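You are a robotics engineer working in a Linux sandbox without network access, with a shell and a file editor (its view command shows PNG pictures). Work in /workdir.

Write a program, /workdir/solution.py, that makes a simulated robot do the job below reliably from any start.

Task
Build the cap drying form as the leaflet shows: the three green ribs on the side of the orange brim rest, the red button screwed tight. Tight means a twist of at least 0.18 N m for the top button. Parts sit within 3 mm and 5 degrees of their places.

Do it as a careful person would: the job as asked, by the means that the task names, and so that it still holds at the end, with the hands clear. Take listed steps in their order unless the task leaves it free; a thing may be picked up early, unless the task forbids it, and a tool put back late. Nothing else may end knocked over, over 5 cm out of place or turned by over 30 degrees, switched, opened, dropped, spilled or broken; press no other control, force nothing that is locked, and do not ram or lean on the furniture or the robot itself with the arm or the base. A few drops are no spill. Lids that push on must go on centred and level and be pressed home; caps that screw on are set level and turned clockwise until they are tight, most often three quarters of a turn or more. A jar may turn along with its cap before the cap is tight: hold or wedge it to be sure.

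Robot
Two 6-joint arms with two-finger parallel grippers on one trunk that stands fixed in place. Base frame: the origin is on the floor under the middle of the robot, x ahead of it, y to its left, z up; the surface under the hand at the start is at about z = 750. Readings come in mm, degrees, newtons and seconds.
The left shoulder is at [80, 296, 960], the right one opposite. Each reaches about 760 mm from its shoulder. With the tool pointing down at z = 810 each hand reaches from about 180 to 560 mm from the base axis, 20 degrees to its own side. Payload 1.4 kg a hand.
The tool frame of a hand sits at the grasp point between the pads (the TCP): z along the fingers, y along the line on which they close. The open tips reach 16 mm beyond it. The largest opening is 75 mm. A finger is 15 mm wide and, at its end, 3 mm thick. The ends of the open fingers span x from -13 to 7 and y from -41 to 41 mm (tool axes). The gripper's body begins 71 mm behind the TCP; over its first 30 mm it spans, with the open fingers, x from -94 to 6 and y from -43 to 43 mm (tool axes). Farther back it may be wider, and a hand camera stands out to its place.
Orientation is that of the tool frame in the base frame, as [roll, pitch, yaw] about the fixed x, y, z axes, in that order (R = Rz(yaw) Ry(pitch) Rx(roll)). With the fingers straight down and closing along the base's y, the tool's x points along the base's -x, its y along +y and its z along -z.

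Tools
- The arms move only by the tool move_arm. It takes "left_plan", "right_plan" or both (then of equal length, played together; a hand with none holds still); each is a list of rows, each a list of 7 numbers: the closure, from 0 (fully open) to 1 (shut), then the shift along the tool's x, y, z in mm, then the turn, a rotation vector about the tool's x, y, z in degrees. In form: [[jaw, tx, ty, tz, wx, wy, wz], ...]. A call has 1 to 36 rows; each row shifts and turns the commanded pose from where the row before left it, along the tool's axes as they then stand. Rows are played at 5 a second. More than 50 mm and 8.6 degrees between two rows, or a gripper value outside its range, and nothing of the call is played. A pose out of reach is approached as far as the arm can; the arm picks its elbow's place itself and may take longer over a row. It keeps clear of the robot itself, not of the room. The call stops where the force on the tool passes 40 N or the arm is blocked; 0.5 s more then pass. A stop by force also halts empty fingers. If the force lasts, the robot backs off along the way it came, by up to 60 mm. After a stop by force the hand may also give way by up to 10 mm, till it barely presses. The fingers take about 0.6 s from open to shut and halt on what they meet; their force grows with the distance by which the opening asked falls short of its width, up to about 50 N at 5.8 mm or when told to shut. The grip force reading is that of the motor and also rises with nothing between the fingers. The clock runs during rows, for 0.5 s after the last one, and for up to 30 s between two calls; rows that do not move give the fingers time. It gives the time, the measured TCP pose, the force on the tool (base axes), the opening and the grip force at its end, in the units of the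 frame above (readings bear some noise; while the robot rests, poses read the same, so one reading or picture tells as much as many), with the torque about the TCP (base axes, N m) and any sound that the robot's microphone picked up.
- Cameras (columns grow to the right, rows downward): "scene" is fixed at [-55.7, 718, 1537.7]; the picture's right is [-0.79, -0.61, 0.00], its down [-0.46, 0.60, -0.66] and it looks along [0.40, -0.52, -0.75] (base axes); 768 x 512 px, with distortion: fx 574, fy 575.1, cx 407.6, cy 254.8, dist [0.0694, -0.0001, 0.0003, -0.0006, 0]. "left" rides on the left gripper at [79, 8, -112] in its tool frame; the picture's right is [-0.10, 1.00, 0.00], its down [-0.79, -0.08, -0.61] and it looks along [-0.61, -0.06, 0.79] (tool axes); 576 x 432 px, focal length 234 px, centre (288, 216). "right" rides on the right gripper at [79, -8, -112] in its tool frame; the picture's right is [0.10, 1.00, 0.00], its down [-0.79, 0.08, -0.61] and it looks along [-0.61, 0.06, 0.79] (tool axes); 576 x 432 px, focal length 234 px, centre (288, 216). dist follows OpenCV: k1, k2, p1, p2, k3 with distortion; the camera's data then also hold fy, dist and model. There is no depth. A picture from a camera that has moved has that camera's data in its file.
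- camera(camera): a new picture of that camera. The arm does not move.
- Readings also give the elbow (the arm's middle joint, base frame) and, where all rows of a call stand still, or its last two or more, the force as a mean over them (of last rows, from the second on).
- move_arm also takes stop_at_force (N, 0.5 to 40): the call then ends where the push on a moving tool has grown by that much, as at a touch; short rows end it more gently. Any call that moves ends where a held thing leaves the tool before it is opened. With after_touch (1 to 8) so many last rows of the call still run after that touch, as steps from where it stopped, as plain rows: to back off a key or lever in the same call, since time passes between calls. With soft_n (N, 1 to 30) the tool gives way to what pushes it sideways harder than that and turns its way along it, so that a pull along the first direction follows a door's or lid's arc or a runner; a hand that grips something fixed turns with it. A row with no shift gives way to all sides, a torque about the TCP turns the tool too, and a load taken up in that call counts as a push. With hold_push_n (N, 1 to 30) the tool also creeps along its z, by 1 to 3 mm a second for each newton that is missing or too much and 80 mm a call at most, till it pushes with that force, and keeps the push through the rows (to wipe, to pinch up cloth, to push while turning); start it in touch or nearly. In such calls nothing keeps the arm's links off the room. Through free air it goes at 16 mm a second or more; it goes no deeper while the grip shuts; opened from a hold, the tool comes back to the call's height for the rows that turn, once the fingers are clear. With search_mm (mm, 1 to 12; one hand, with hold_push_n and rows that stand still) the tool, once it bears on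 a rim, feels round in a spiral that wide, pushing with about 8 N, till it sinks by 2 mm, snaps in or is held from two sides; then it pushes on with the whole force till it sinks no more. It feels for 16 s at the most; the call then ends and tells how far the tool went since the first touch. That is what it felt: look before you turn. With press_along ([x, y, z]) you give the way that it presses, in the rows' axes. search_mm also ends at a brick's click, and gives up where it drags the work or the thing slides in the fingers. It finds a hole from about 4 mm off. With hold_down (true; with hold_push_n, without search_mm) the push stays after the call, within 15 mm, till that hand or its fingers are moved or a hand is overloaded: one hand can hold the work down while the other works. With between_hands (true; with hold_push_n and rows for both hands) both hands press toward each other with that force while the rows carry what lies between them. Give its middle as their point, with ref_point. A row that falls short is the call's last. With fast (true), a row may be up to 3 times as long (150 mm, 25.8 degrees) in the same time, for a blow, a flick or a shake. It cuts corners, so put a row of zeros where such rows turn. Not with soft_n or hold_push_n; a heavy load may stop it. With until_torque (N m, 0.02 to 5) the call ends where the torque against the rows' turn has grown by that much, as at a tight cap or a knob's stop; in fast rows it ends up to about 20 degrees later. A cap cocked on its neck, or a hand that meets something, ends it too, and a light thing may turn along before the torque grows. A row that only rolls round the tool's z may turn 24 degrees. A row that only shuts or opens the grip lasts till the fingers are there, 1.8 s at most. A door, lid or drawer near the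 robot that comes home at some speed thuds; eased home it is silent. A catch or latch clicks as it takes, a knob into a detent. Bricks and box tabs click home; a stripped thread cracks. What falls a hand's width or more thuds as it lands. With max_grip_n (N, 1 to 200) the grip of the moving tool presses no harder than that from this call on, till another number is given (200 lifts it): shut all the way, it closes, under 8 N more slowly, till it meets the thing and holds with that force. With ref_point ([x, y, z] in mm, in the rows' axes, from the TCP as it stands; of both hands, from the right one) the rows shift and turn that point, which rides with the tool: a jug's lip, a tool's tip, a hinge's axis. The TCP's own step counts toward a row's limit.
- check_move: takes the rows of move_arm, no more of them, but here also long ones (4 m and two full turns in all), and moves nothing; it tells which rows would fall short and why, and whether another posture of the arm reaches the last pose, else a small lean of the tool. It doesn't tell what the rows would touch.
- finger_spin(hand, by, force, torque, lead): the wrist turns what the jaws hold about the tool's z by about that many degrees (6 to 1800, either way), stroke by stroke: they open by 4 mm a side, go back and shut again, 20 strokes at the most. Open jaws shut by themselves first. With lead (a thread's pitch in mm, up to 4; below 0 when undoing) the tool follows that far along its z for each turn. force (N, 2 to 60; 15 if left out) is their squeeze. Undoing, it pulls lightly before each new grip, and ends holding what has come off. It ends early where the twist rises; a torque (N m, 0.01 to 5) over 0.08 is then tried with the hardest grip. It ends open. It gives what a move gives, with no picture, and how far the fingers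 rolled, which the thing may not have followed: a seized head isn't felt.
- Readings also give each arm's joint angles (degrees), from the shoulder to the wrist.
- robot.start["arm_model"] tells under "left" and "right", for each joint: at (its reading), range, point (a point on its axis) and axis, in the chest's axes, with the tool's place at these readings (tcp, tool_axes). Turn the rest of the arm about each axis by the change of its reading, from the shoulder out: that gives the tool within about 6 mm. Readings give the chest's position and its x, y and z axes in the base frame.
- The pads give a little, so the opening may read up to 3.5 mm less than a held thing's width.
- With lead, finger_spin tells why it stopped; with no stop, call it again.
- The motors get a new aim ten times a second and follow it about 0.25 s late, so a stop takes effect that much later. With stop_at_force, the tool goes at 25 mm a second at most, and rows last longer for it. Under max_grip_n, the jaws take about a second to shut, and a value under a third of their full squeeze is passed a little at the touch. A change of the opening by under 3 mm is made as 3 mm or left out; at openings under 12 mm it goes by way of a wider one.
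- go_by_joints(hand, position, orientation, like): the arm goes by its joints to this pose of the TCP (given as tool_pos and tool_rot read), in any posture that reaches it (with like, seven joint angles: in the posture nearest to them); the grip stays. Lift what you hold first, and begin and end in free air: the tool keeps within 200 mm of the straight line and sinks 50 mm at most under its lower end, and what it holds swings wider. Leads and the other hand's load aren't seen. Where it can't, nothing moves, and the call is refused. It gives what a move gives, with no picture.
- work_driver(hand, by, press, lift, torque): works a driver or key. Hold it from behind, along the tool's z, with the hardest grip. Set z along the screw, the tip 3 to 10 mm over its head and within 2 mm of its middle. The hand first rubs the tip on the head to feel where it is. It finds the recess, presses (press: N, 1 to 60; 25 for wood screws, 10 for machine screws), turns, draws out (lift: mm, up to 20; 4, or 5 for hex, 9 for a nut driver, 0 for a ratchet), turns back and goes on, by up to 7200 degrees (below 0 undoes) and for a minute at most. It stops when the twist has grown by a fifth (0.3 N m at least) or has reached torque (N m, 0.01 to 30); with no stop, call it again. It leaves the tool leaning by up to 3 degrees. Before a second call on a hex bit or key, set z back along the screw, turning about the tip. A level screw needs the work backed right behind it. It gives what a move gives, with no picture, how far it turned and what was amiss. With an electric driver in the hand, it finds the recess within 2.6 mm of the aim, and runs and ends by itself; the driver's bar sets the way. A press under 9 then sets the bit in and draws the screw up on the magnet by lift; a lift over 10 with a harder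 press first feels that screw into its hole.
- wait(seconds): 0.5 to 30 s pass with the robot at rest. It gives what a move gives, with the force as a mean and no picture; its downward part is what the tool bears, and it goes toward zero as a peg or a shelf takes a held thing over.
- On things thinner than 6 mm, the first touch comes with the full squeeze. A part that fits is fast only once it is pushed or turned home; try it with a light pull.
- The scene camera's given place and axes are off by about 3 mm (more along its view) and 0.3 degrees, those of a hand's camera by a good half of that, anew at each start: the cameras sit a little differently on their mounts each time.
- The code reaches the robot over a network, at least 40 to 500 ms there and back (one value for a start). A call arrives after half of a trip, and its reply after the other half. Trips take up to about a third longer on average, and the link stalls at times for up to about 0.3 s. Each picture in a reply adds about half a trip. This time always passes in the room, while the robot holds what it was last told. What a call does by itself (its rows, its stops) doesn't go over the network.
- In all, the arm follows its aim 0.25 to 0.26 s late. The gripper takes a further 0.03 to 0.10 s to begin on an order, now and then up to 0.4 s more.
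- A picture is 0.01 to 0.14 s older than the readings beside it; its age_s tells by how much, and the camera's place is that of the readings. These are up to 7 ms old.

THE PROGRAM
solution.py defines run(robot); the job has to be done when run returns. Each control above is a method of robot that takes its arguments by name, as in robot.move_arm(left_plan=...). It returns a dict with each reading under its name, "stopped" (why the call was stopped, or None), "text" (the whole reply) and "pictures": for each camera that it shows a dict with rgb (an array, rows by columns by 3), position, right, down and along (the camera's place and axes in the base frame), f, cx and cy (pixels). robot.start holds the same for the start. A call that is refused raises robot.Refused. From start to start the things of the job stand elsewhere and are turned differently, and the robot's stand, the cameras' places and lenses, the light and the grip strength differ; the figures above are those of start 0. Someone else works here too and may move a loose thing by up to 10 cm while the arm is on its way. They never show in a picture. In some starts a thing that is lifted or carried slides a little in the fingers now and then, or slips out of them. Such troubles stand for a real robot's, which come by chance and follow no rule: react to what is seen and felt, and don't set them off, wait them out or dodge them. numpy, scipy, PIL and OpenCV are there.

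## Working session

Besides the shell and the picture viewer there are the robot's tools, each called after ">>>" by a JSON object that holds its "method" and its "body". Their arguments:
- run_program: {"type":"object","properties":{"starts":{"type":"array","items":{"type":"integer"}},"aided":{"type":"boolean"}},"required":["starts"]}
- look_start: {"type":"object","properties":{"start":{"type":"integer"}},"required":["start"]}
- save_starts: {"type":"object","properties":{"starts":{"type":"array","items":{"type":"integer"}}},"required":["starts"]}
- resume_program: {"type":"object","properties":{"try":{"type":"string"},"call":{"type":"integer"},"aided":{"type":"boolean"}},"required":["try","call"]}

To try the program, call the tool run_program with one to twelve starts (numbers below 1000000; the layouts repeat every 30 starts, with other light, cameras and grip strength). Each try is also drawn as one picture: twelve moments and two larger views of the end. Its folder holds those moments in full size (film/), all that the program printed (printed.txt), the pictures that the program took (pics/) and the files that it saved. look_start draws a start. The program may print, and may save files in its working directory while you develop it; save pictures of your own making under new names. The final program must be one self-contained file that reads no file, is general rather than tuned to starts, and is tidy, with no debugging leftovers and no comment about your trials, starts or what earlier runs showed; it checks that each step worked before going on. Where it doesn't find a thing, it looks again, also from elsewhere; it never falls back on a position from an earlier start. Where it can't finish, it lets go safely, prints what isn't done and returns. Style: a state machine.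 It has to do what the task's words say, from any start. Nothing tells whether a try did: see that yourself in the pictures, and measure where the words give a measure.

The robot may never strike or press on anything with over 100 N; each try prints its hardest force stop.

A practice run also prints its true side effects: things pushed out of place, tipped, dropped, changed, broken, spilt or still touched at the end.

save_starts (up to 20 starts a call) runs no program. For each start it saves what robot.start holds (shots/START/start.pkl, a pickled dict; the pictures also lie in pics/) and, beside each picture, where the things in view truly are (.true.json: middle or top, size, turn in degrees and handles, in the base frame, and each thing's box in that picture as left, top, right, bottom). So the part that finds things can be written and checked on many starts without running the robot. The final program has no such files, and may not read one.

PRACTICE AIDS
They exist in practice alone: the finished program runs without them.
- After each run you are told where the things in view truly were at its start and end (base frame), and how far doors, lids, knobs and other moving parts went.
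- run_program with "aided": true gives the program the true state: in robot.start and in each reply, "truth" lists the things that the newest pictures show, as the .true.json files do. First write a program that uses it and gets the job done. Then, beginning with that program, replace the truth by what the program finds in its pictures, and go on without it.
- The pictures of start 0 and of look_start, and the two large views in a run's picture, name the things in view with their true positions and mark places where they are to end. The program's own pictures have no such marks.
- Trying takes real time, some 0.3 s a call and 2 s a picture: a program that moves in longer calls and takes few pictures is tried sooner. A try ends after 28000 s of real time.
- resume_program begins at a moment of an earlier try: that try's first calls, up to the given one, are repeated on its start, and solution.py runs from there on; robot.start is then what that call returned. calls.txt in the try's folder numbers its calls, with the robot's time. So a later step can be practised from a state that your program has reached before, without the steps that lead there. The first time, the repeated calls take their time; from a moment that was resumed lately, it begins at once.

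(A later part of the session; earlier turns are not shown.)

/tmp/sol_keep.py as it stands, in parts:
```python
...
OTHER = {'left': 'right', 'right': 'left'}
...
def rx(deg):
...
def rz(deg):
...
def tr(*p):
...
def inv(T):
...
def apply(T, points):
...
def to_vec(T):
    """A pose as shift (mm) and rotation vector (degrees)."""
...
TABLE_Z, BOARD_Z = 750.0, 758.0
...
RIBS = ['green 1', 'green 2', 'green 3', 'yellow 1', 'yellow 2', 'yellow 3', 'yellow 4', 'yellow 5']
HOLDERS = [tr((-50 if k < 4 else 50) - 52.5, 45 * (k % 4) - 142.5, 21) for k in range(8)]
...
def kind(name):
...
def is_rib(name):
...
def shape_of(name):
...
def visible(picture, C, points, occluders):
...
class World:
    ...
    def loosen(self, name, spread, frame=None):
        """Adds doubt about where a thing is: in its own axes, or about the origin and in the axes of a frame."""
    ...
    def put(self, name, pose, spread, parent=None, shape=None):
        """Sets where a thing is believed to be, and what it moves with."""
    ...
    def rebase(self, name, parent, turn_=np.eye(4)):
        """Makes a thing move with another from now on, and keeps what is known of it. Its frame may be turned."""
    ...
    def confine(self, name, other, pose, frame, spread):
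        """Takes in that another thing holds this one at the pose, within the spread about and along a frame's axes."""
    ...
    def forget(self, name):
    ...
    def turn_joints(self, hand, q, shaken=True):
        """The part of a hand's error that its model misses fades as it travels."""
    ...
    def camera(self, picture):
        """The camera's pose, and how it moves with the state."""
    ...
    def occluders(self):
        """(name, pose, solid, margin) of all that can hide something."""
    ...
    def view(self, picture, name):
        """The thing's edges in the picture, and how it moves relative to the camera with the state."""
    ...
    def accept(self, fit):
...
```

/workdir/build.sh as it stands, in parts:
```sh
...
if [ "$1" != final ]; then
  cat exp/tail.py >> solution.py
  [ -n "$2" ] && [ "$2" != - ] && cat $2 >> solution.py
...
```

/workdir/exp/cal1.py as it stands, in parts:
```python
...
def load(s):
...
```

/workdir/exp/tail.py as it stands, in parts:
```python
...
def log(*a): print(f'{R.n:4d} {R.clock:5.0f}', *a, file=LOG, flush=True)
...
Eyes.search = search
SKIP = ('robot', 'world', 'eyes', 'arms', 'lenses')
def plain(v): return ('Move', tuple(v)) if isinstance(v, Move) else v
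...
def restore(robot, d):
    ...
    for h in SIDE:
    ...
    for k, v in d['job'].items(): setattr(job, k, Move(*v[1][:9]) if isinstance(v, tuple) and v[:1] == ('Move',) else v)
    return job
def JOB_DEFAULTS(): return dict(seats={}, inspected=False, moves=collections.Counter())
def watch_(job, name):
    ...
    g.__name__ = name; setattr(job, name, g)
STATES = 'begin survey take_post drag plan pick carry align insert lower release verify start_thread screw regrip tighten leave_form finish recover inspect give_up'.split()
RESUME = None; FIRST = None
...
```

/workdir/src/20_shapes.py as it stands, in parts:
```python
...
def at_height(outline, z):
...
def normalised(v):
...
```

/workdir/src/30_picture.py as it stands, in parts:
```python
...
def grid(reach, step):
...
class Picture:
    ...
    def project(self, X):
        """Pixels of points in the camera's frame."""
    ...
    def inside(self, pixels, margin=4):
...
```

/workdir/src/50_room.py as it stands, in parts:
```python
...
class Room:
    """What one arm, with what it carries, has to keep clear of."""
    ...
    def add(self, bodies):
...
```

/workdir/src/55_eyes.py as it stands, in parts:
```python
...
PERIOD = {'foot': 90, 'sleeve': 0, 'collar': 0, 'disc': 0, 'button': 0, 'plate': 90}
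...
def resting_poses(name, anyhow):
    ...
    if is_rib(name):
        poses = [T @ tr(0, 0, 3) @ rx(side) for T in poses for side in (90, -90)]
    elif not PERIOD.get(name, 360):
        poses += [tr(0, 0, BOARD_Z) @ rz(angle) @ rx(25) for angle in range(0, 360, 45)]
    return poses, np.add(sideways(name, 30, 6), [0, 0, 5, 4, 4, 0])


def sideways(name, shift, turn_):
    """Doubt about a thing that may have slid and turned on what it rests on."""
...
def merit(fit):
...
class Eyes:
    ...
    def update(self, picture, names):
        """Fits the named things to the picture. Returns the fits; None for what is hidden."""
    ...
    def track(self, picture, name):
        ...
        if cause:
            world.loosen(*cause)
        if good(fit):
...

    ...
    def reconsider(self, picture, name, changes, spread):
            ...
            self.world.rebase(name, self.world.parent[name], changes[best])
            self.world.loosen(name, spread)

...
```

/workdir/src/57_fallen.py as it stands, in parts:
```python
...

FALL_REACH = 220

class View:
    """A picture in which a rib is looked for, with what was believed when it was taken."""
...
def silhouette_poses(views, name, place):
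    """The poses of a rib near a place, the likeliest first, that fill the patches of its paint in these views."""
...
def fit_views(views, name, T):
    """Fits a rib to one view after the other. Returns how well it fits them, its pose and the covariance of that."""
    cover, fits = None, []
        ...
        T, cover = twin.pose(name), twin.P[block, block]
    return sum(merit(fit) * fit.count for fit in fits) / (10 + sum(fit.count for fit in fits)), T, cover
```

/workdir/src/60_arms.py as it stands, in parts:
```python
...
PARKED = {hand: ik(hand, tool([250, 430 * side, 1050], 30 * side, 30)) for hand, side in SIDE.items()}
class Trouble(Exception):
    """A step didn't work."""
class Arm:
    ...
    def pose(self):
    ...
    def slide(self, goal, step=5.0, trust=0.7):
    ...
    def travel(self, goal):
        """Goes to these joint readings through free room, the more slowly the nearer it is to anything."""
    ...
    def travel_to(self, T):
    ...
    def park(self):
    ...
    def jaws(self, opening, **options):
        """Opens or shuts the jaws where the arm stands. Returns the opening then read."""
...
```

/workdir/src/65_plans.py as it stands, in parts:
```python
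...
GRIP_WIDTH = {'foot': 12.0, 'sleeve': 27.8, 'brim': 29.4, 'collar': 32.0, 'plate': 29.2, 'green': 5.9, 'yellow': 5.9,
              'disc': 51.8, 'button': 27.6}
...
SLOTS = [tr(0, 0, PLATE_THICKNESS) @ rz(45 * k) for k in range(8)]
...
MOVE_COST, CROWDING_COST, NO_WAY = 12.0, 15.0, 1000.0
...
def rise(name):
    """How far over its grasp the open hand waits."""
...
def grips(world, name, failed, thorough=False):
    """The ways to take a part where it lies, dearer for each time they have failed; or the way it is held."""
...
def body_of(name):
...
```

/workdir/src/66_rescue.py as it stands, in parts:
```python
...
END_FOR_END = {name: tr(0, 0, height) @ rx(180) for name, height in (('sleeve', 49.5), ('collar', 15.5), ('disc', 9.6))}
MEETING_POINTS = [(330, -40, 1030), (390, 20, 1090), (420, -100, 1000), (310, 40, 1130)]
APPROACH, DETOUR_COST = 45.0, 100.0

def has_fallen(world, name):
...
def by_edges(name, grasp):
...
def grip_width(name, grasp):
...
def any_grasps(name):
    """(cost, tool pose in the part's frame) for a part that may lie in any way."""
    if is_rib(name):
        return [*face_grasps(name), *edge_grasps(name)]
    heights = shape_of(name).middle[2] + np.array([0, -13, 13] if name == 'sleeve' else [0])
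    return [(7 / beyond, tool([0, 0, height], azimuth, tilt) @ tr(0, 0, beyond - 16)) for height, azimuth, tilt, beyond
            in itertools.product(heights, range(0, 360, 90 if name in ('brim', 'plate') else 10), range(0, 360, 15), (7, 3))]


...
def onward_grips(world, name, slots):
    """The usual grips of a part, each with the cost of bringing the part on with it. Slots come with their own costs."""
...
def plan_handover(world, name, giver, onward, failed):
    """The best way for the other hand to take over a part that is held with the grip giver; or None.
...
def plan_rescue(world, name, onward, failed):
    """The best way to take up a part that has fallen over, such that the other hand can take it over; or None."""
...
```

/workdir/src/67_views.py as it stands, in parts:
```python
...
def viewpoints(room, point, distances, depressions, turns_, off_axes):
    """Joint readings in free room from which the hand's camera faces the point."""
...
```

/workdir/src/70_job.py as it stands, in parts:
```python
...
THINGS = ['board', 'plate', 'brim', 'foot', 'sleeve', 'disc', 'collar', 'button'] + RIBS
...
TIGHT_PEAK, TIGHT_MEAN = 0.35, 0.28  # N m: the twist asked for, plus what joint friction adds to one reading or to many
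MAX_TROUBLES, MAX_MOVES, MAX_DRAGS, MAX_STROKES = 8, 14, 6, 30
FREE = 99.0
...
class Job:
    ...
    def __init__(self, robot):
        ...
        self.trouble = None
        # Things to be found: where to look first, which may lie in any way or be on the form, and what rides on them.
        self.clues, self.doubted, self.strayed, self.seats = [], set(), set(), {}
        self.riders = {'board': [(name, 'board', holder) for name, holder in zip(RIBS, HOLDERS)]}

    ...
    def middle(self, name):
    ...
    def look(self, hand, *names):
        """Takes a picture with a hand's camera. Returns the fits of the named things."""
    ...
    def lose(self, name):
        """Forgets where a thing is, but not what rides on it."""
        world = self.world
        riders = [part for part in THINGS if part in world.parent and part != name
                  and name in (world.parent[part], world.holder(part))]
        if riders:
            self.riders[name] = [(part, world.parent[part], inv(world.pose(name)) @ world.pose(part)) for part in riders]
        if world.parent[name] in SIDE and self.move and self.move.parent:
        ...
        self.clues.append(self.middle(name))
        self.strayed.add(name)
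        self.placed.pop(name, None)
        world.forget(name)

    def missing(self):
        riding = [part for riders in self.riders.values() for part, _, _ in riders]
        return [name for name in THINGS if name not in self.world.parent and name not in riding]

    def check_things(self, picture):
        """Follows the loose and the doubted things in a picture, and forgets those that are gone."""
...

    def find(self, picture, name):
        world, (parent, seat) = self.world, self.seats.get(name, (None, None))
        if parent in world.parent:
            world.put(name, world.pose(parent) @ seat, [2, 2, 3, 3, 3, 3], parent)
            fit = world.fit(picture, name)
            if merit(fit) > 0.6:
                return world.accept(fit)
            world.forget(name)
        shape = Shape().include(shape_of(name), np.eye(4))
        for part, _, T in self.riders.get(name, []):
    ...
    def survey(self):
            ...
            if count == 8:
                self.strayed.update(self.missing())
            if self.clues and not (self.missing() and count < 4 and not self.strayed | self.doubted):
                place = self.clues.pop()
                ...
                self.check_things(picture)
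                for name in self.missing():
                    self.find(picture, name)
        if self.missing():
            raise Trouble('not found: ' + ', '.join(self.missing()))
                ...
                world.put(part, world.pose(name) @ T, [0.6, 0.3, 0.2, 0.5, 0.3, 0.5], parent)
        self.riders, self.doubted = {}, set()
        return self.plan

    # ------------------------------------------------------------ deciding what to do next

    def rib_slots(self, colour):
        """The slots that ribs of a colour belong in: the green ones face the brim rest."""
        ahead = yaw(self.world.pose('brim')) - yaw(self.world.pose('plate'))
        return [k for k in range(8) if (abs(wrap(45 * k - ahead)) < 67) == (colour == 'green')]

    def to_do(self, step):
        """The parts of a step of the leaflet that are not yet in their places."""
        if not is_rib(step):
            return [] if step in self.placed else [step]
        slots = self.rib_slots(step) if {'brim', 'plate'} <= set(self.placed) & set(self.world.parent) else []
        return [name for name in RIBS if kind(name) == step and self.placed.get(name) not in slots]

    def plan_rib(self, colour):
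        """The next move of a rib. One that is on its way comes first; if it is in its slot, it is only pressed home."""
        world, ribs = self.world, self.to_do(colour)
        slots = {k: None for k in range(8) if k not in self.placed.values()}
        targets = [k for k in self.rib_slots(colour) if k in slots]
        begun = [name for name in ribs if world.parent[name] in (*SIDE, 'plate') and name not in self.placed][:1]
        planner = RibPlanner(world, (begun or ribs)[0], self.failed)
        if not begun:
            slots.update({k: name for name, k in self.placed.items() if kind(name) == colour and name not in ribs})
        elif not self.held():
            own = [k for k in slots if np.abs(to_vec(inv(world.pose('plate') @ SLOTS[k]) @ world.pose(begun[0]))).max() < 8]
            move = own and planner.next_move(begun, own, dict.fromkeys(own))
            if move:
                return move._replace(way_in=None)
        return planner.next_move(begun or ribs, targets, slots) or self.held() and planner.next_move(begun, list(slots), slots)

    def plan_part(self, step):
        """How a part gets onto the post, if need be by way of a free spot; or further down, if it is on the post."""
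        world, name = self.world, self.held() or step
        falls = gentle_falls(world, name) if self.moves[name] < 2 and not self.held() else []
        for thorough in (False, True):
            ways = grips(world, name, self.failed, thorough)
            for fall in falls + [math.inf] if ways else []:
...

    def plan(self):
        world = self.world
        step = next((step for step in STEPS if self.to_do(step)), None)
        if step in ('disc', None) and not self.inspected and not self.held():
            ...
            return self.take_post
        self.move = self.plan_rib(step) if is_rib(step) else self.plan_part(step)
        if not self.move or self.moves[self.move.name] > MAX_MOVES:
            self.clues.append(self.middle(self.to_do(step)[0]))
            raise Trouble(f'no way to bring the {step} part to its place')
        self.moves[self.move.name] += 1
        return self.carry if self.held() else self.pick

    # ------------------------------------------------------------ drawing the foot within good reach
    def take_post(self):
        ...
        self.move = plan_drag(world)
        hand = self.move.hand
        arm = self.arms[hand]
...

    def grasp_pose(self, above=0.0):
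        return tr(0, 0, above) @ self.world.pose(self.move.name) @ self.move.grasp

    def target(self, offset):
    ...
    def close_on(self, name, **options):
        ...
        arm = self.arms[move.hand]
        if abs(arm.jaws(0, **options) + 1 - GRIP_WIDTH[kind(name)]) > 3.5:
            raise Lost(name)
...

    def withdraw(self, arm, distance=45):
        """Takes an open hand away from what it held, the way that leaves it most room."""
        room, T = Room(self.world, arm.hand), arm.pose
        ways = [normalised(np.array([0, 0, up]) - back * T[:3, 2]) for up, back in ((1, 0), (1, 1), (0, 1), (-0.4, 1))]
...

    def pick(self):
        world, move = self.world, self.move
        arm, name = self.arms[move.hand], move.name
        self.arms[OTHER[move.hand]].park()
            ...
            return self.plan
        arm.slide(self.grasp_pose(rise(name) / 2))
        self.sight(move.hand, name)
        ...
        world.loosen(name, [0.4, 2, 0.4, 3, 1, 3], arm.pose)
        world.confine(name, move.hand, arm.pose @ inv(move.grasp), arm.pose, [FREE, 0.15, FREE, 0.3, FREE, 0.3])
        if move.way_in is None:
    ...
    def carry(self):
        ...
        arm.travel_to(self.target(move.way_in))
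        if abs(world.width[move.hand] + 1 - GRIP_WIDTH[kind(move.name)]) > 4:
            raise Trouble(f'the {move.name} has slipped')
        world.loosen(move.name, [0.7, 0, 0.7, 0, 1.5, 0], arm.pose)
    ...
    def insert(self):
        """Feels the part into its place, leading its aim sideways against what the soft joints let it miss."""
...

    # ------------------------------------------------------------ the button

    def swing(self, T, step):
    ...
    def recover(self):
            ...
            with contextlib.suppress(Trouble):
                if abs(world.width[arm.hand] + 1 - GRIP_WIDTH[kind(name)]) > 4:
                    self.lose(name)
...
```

```bash
cd /workdir; export OMP_NUM_THREADS=1 OPENBLAS_NUM_THREADS=1
python3 - <<'E'
s=open('src/70_job.py').read()
def rep(a,b):
    global s
    assert s.count(a)==1,(s.count(a),a)
    s=s.replace(a,b)
rep("MAX_TROUBLES, MAX_MOVES, MAX_DRAGS, MAX_STROKES = 8, 14, 6, 30","MAX_TROUBLES, MAX_MOVES, MAX_DRAGS, MAX_STROKES, MAX_VIEWS = 8, 20, 6, 30, 9")
rep("""        # Things to be found: where to look first, which may lie in any way or be on the form, and what rides on them.
        self.clues, self.doubted, self.strayed, self.seats = [], set(), set(), {}""",
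"""        # Things to be found: where to look first, which are in doubt, where lost ones were last and which seats
        # they may be in, and what rides on them.
        self.clues, self.doubted, self.strayed, self.seats = [], set(), {}, {}""")
rep("        self.strayed.add(name)\n","        self.strayed[name] = self.middle(name)\n")
rep("""    def missing(self):
        riding = [part for riders in self.riders.values() for part, _, _ in riders]
        return [name for name in THINGS if name not in self.world.parent and name not in riding]
""","""    def missing(self, names=THINGS[:-len(RIBS)]):
        riding = [part for riders in self.riders.values() for part, _, _ in riders]
        return [name for name in names if name not in self.world.parent and name not in riding]
""")
rep("""    def find(self, picture, name):
        world, (parent, seat) = self.world, self.seats.get(name, (None, None))
        if parent in world.parent:
            world.put(name, world.pose(parent) @ seat, [2, 2, 3, 3, 3, 3], parent)
            fit = world.fit(picture, name)
            if merit(fit) > 0.6:
                return world.accept(fit)
            world.forget(name)
        shape =""","""    def find_seated(self, picture, name):
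        \"\"\"Looks for a lost part in the seat that it had or was on its way to. Returns whether it is there.\"\"\"
        world, (parent, seat) = self.world, self.seats.get(name, (None, None))
        if parent in world.parent:
            world.put(name, world.pose(parent) @ seat, [2, 2, 3, 3, 3, 3], parent)
            fit = world.fit(picture, name)
            if merit(fit) > 0.6:
                world.accept(fit)
                return True
            world.forget(name)
        return False

    def find(self, picture, name):
        shape =""")
rep("                self.strayed.update(self.missing())\n","                self.strayed.update(dict.fromkeys(self.missing()))\n")
rep("not self.strayed | self.doubted):","not (self.strayed or self.doubted)):")
rep("""                for name in self.missing():
                    self.find(picture, name)
""","""                for name in self.missing(THINGS):
                    if not self.find_seated(picture, name) and not is_rib(name):
                        self.find(picture, name)
""")
rep("""        self.riders, self.doubted = {}, set()
        return self.plan
""","""        self.riders, self.doubted = {}, set()
        return self.seek_rib if self.missing(RIBS) else self.plan

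    def fresh_look(self, points, views):
        \"\"\"A picture of these points from a side that the views don't cover, or None if no hand gets there.\"\"\"
        for hand, q in fresh_viewpoints(self.world, self.lenses, points, views)[:5]:
            with contextlib.suppress(Trouble):
                self.arms[OTHER[hand]].park()
                self.arms[hand].travel(q)
                return self.eyes.picture(hand)
        return None

    def seek_rib(self):
        \"\"\"Looks where a rib was lost, from one side after another, until a pose of it fits all that was seen.\"\"\"
        world, name, views, T = self.world, self.missing(RIBS)[0], [], None
        place = self.strayed[name]
        for count in range(MAX_VIEWS):
            around = at_height(grid(90 + 12 * count, 20) + place[:2], BOARD_Z + 15)
            picture = self.fresh_look(around if T is None or count % 3 == 1 else apply(T, body_of(name)), views)
            if not picture:
                break
            self.check_things(picture)
            if self.missing() or self.find_seated(picture, name):
                return self.survey
            views.insert(0, View(world, picture, name))
            fit, T, spread = max((fit_views(views[:5], name, guess) for guess in silhouette_poses(views[:5], name, place)),
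                                 key=lambda entry: entry[0], default=(0, None, None))
            if fit > SURE_VIEWS and len(views) > 2:
                seats = [('board', seat) for seat in HOLDERS] + [('plate', seat) for seat in SLOTS]
                world.put(name, T, spread + 1, next((parent for parent, seat in seats if np.abs(
                    to_vec(inv(world.pose(parent) @ seat) @ T)).max() < 8), None))
                return self.survey
        raise Trouble(f'not found: {name}')
""")
rep("""        world, ribs = self.world, self.to_do(colour)
        slots =""","""        world = self.world
        ribs = [name for name in self.to_do(colour) if not has_fallen(world, name)]
        if not ribs:
            return None
        slots =""")
rep("""        world, name = self.world, self.held() or step
        falls =""","""        world, name = self.world, self.held() or step
        if has_fallen(world, name):
            return None
        falls =""")
rep("""    def plan(self):
        world = self.world
""","""    def onward(self, name):
        slots = [k for k in range(8) if k not in self.placed.values()]
        return onward_grips(self.world, name, {k: MOVE_COST * (k not in self.rib_slots(kind(name))) for k in slots})

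    def options(self, step):
        \"\"\"Moves, each with the state that begins it, in the order in which they are preferred.
        A fallen rib that can't be taken yet has to wait until the ribs round it are gone.\"\"\"
        world, held = self.world, self.held()
        if held:
            grip, = grips(world, held, self.failed)
            if not by_edges(held, grip.grasp):
                yield self.plan_rib(kind(held)) if is_rib(held) else self.plan_part(step), self.carry
            yield plan_handover(world, held, grip, self.onward(held), self.failed), self.offer
            return
        fallen = [name for name in self.to_do(step) if has_fallen(world, name)]
        for name in fallen:
            yield plan_rescue(world, name, self.onward(name), self.failed), self.rescue
        yield self.plan_rib(step) if is_rib(step) else self.plan_part(step), self.pick
        if fallen and step == 'green':
            yield from self.options('yellow')

    def plan(self):
        world = self.world
""")
rep("""        self.move = self.plan_rib(step) if is_rib(step) else self.plan_part(step)
        if not self.move or self.moves[self.move.name] > MAX_MOVES:
            self.clues.append(self.middle(self.to_do(step)[0]))
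            raise Trouble(f'no way to bring the {step} part to its place')
        self.moves[self.move.name] += 1
        return self.carry if self.held() else self.pick
""","""        for self.move, state in self.options(step):
            if self.move and self.moves[self.move.name] < MAX_MOVES:
                self.moves[self.move.name] += 1
                return state
        self.clues.append(self.middle(self.to_do(step)[0]))
        raise Trouble(f'no way to bring the {step} part to its place')
""")
rep("""    def grasp_pose(self, above=0.0):
        return tr(0, 0, above) @ self.world.pose(self.move.name) @ self.move.grasp
""","""    def grasp_pose(self, before=0.0):
        \"\"\"The tool pose of the grasp, or so far before it: above a part that stands, otherwise along the fingers.\"\"\"
        T = self.world.pose(self.move.name) @ self.move.grasp
        return tr(0, 0, before) @ T if self.move.parent else T @ tr(0, 0, -before)
""")
rep("+ 1 - GRIP_WIDTH[kind(name)]) > 3.5:","+ 1 - grip_width(name, move.grasp)) > 3.5:")
old=s[s.index("        arm.slide(self.grasp_pose(rise(name) / 2))"):s.index("        world.confine(name, move.hand, arm.pose @ inv(move.grasp)")]
rep(old,"        self.take(rise(name) / 2)\n")
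rep("""    def pick(self):
""","""    def take(self, halfway):
        \"\"\"Brings the open hand the rest of the way to its grasp, guided by its camera, and shuts it on the part.\"\"\"
        arm, name = self.arms[self.move.hand], self.move.name
"""+old.replace("rise(name) / 2","halfway").replace("move.hand","arm.hand").replace("        world.loosen","        self.world.loosen")+"""
    def pick(self):
""")
rep("""    # ------------------------------------------------------------ the button
""","""    # ------------------------------------------------------------ a part that has fallen over

    def approach(self):
        \"\"\"Brings the open hand before a part that doesn't stand. Returns by how much that seems to have moved.\"\"\"
        world, move = self.world, self.move
        arm, planned = self.arms[move.hand], self.grasp_pose()
        arm.jaws(grip_width(move.name, move.grasp) + SPARE_OPENING)
        arm.travel_to(self.grasp_pose(APPROACH))
        world.loosen(move.name, np.ones(6), planned)
        self.sight(move.hand, move.name)
        return np.abs(to_vec(inv(planned) @ self.grasp_pose())).max()

    def seize(self):
        \"\"\"Takes a part that doesn't stand. If its ends are alike, the one nearer to the hand becomes its top.\"\"\"
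        world, move = self.world, self.move
        T = self.take(APPROACH / 2) or self.arms[move.hand].pose
        world.confine(move.name, move.hand, T @ inv(move.grasp), T, [FREE, 0.7, FREE, 1.5, FREE, 1.5])
        if move.name in END_FOR_END and move.grasp[2, :3] @ [0.5, 0, 1] > 0:
            world.rebase(move.name, move.hand, END_FOR_END[move.name])

    def rescue(self):
        arm = self.arms[self.move.hand]
        self.arms[OTHER[arm.hand]].park()
        if self.approach() > 5:
            return self.plan
        self.seize()
        self.withdraw(arm)
        return self.check_hold

    def check_hold(self):
        world, name, arm = self.world, self.move.name, self.arms[self.move.hand]
        world.loosen(name, [1, 0.3, 1, 1, 4, 1], arm.pose)
        self.look(arm.hand, name)
        if self.slipped(name):
            raise Trouble(f'the {name} has slipped')
        return self.plan

    def offer(self):
        \"\"\"Holds a part out to the other hand.\"\"\"
        world, move = self.world, self.move
        giver = self.arms[OTHER[move.hand]]
        self.arms[move.hand].park()
        giver.travel_to(move.seat @ inv(world.pose(move.name)) @ giver.pose)
        world.loosen(move.name, [0.7, 0, 0.7, 0, 3, 0], giver.pose)
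        self.look(giver.hand, move.name)
        return self.take_over

    def take_over(self):
        giver = self.arms[OTHER[self.move.hand]]
        self.approach()
        self.seize()
        giver.jaws(self.world.width[giver.hand] + SPARE_OPENING)
        self.withdraw(giver)
        return self.check_hold

    # ------------------------------------------------------------ the button
""")
rep("""        T = self.take(APPROACH / 2) or self.arms[move.hand].pose
""","""        self.take(APPROACH / 2)
        T = self.arms[move.hand].pose
""")
rep("""        if abs(world.width[move.hand] + 1 - GRIP_WIDTH[kind(move.name)]) > 4:
            raise""","""        if self.slipped(move.name):
            raise""")
rep("""                if abs(world.width[arm.hand] + 1 - GRIP_WIDTH[kind(name)]) > 4:""","""                if self.slipped(name):""")
rep("""    def withdraw(self, arm, distance=45):
        \"\"\"Takes an open hand away from what it held, the way that leaves it most room.\"\"\"""","""    def slipped(self, name):
        grip, = grips(self.world, name, self.failed)
        return abs(self.world.width[grip.hand] + 1 - grip_width(name, grip.grasp)) > 4

    def withdraw(self, arm, distance=45):
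        \"\"\"Takes a hand away from what is near it, the way that leaves it most room.\"\"\"""")
open('src/70_job.py','w').write(s)

s=open('src/66_rescue.py').read()
s=s.replace("APPROACH, DETOUR_COST = 45.0, 100.0","APPROACH, SPARE_OPENING, DETOUR_COST = 45.0, 18.0, 100.0").replace(") + 18",") + SPARE_OPENING")
open('src/66_rescue.py','w').write(s)
s=open('src/57_fallen.py').read()
rep("FALL_REACH = 220","FALL_REACH, SURE_VIEWS = 220, 0.61")
rep("its pose and the covariance of that.","its pose and the doubt about that.")
rep("for fit in fits)), T, cover","for fit in fits)), T, np.sqrt(np.diag(cover))")
open('src/57_fallen.py','w').write(s)
open('src/67_views.py','a').write('''

def fresh_viewpoints(world, lenses, points, views):
    """(hand, joint readings) in the order of how many of the points show from there, on a side not yet viewed."""
    centre, rated = points.mean(0), []
    for hand, lens in lenses.items():
        twin = world.twin()
        twin.turn_joints(OTHER[hand], PARKED[OTHER[hand]])
        for q in viewpoints(Room(twin, hand), centre, (250, 320, 400), (40, 55, 70, 85), range(-60, 61, 30), (22,)):
            twin.turn_joints(hand, q)
            C = twin.camera(lens)[0]
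            shown = visible(lens, C, points, twin.occluders()) & lens.inside(lens.project(apply(inv(C), points)))
            sight = C[:3, 3] - centre
            apart = min([0.6] + [np.linalg.norm(normalised(sight) - normalised(view.camera[:3, 3] - centre)) for view in views])
            rated.append((shown.mean() ** 2 * apart / np.linalg.norm(sight), hand, q))
    return [(hand, q) for _, hand, q in sorted(rated, key=lambda entry: -entry[0])]
''')
s=open('src/55_eyes.py').read()
rep("""    if is_rib(name):
        poses = [T @ tr(0, 0, 3) @ rx(side) for T in poses for side in (90, -90)]
    elif not PERIOD.get(name, 360):
        poses += [tr(0, 0, BOARD_Z) @ rz(angle) @ rx(25) for angle in range(0, 360, 45)]
""","""    if not PERIOD.get(name, 360):
        radius, _, height = shape_of(name).points.max(0)
        poses += [tr(0, 0, BOARD_Z) @ rz(angle) @ rx(25) for angle in range(0, 360, 45)]
        poses += [poses[0] @ tr(0, 0, radius) @ rz(angle) @ rx(90) for angle in range(0, 360, 12)]
        poses += [poses[0] @ tr(0, 0, height) @ rx(180)] * (name == 'button')
""")
open('src/55_eyes.py','w').write(s)
s=open('exp/tail.py').read()
rep("inspect give_up'","inspect give_up seek_rib rescue check_hold offer take_over'")
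rep("    return job\ndef JOB","    if isinstance(job.strayed, set): job.strayed = dict.fromkeys(job.strayed)\n    return job\ndef JOB")
rep("SKIP = (","""_fit_views = fit_views
def fit_views(views, name, T):
    r = _fit_views(views, name, T)
    if r[0] > 0.5: log('  views', len(views), f'{r[0]:.2f}', apply(r[1], [52.2, 0, 40.5]).round(0), f'nz {r[1][2, 1]:.2f}', r[2])
    return r
SKIP = (""")
open('exp/tail.py','w').write(s)
E
./build.sh dev - runs/020_start42/st/0242.pkl; python3 -c "
import pickle;print(pickle.load(open('runs/020_start42/st/0242.pkl','rb'))['state'])" 2>&1 | tail -1; sed -n 238,245p runs/020_start42/calls.txt | cut -c1-100
```

```text
2804 solution.py
recover
238 682.6 s camera
239 684.4 s move_arm
240 688.4 s move_arm
241 688.7 s camera
242 690.9 s move_arm
243 692.4 s move_arm
244 700.6 s move_arm
245 704.2 s move_arm
```

>>> {"method": "resume_program", "body": {"try": "020_start42", "call": 242, "aided": true}}

```text
start 42: the program ran to its end; ended at 804 s after 31 calls; force stops 0; side effects: none; picture: runs/022_start42/film.png
truly, at the start (base frame, mm): form foot middle [373.0, 254.0, 864.0], turned 91.0 degrees; long sleeve middle [479.0, 85.0, 783.0], turned -131.0 degrees; brim rest middle [311.0, 442.0, 775.0], turned -180.0 degrees; short collar middle [554.0, 100.0, 766.0], turned -109.0 degrees; band plate middle [470.0, 505.0, 776.0], turned -90.0 degrees; crown disc middle [485.0, 1.0, 763.0], turned -24.0 degrees; green rib middle [267.0, 85.0, 811.0], turned -88.0 degrees; green rib middle [312.0, 87.0, 811.0], turned -88.0 degrees; green rib middle [357.0, 89.0, 811.0], turned -88.0 degrees; yellow rib middle [402.0, 90.0, 811.0], turned -88.0 degrees; yellow rib middle [271.0, -14.0, 811.0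], turned -88.0 degrees; yellow rib middle [316.0, -13.0, 811.0], turned -88.0 degrees; yellow rib middle [361.0, -11.0, 811.0], turned -88.0 degrees; yellow rib middle [406.0, -10.0, 811.0], turned -88.0 degrees; top button middle [556.0, -1.0, 767.0], turned -175.0 degrees; rib board middle [411.0, 39.0, 760.0], turned -88.0 degrees
truly, at the end (base frame, mm): form foot middle [368.0, 260.0, 864.0], turned 84.0 degrees; long sleeve middle [368.0, 259.0, 791.0], turned -59.0 degrees; brim rest middle [429.0, 254.0, 832.0], turned 85.0 degrees; band plate middle [368.0, 260.0, 872.0], turned -96.0 degrees; crown disc middle [485.0, 2.0, 763.0], turned -24.0 degrees; green rib middle [311.0, 148.0, 759.0], turned -105.0 degrees; green rib middle [410.0, 293.0, 905.0], turned 39.0 degrees; green rib middle [421.0, 255.0, 905.0], turned -6.0 degrees; yellow rib middle [402.0, 90.0, 811.0], turned -88.0 degrees; yellow rib middle [271.0, -14.0, 811.0], turned -88.0 degrees; yellow rib middle [316.0, -13.0, 811.0], turned -88.0 degrees; yellow rib middle [360.0, -11.0, 811.0], turned -88.0 degrees; yellow rib middle [405.0, -10.0, 811.0], turned -88.0 degrees; top button middle [556.0, -1.0, 767.0], turned -175.0 degrees; plate board middle [401.0, 505.0, 754.0], turned -90.0 degrees; lint roller middle [515.0, -408.0, 776.0], turned 82.0 degrees
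256 plan: no way to bring the green part to its place
260 plan: no way to bring the green part to its place
262 plan: no way to bring the green part to its place
264 plan: no way to bring the green part to its place
266 plan: no way to bring the green part to its place
268 plan: no way to bring the green part to its place
270 plan: no way to bring the green part to its place
272 plan: no way to bring the green part to its place
Stopped: no way to bring the green part to its place. Not done: green, yellow, disc, button
end at call 273 clock 804.2 cpu 15
```

```bash
cd /workdir; export OMP_NUM_THREADS=1 OPENBLAS_NUM_THREADS=1; python3 exp/lg.py 022_start42 242 260 | cut -c1-170 | grep -v 'check_things' | head -60
```

```text
242 === STATE recover green 1 left tilt10 lift0 slot7 cost7.2 cpu1
243 l jaws<clear n2 @265,83,932 F[0.3 -0.3 0.3] w19.8 
243 === STATE survey green 1 left tilt10 lift0 slot7 cost7.2 cpu1
245 l travel<park n49 @249,431,1049 F[-0.4 -0.5 -0.2] w19.8 
246 r travel<overlook n28 @229,38,985 F[-0.6 -2.2 -1.1] w74.9 
247 === STATE seek_rib green 1 left tilt10 lift0 slot7 cost7.2 cpu2
248 r travel<park n29 @252,-423,1041 F[-0.2 -0.6 -0.5] w74.9 
250 l travel<fresh_look n45 @242,142,887 F[-0.3 -0.2 0.4] w19.8 
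253 l travel<park n46 @249,429,1046 F[0.2 0.6 -0.1] w19.8 
255 r travel<fresh_look n37 @255,52,900 F[-0.3 -1.5 -0.1] w74.9 
256 === STATE survey green 1 left tilt10 lift0 slot7 cost7.2 cpu5
256 === STATE plan green 1 left tilt10 lift0 slot7 cost7.2 cpu5
256 TROUBLE no way to bring the green part to its place
256 === STATE recover cpu6
256 === STATE survey cpu6
258 r travel<park n38 @254,-424,1041 F[0.3 0.1 0.4] w74.9 
259 l travel<overlook n24 @351,198,985 F[0.6 -0.5 0.7] w19.8 
260 === STATE plan cpu7
260 TROUBLE no way to bring the green part to its place
260 === STATE recover cpu8
260 === STATE survey cpu8
```

```bash
cd /workdir && ls && wc -l src/*.py && ls runs | tail -30
```

```text
build.sh
exp
kin0.py
old
pics
runs
shots
solution.py
src
start0
v
    15 src/00_head.py
   160 src/10_math.py
   127 src/20_shapes.py
   120 src/22_parts.py
    25 src/25_robot_body.py
   140 src/30_picture.py
   315 src/40_world.py
   133 src/50_room.py
   203 src/55_eyes.py
    74 src/57_fallen.py
   148 src/60_arms.py
   258 src/65_plans.py
   122 src/66_rescue.py
    49 src/67_views.py
   795 src/70_job.py
  2684 total
014_start0
015_start0
015_start12
015_start5
016_start0
016_start13
016_start4
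016_start5
016_start7
016_start8
017_start1
017_start13
017_start3
017_start9
018_start36
018_start39
018_start41
018_start59
019_start36
020_start31
020_start32
020_start40
020_start42
020_start49
020_start54
021_start14
021_start15
021_start16
021_start3
022_start42
```

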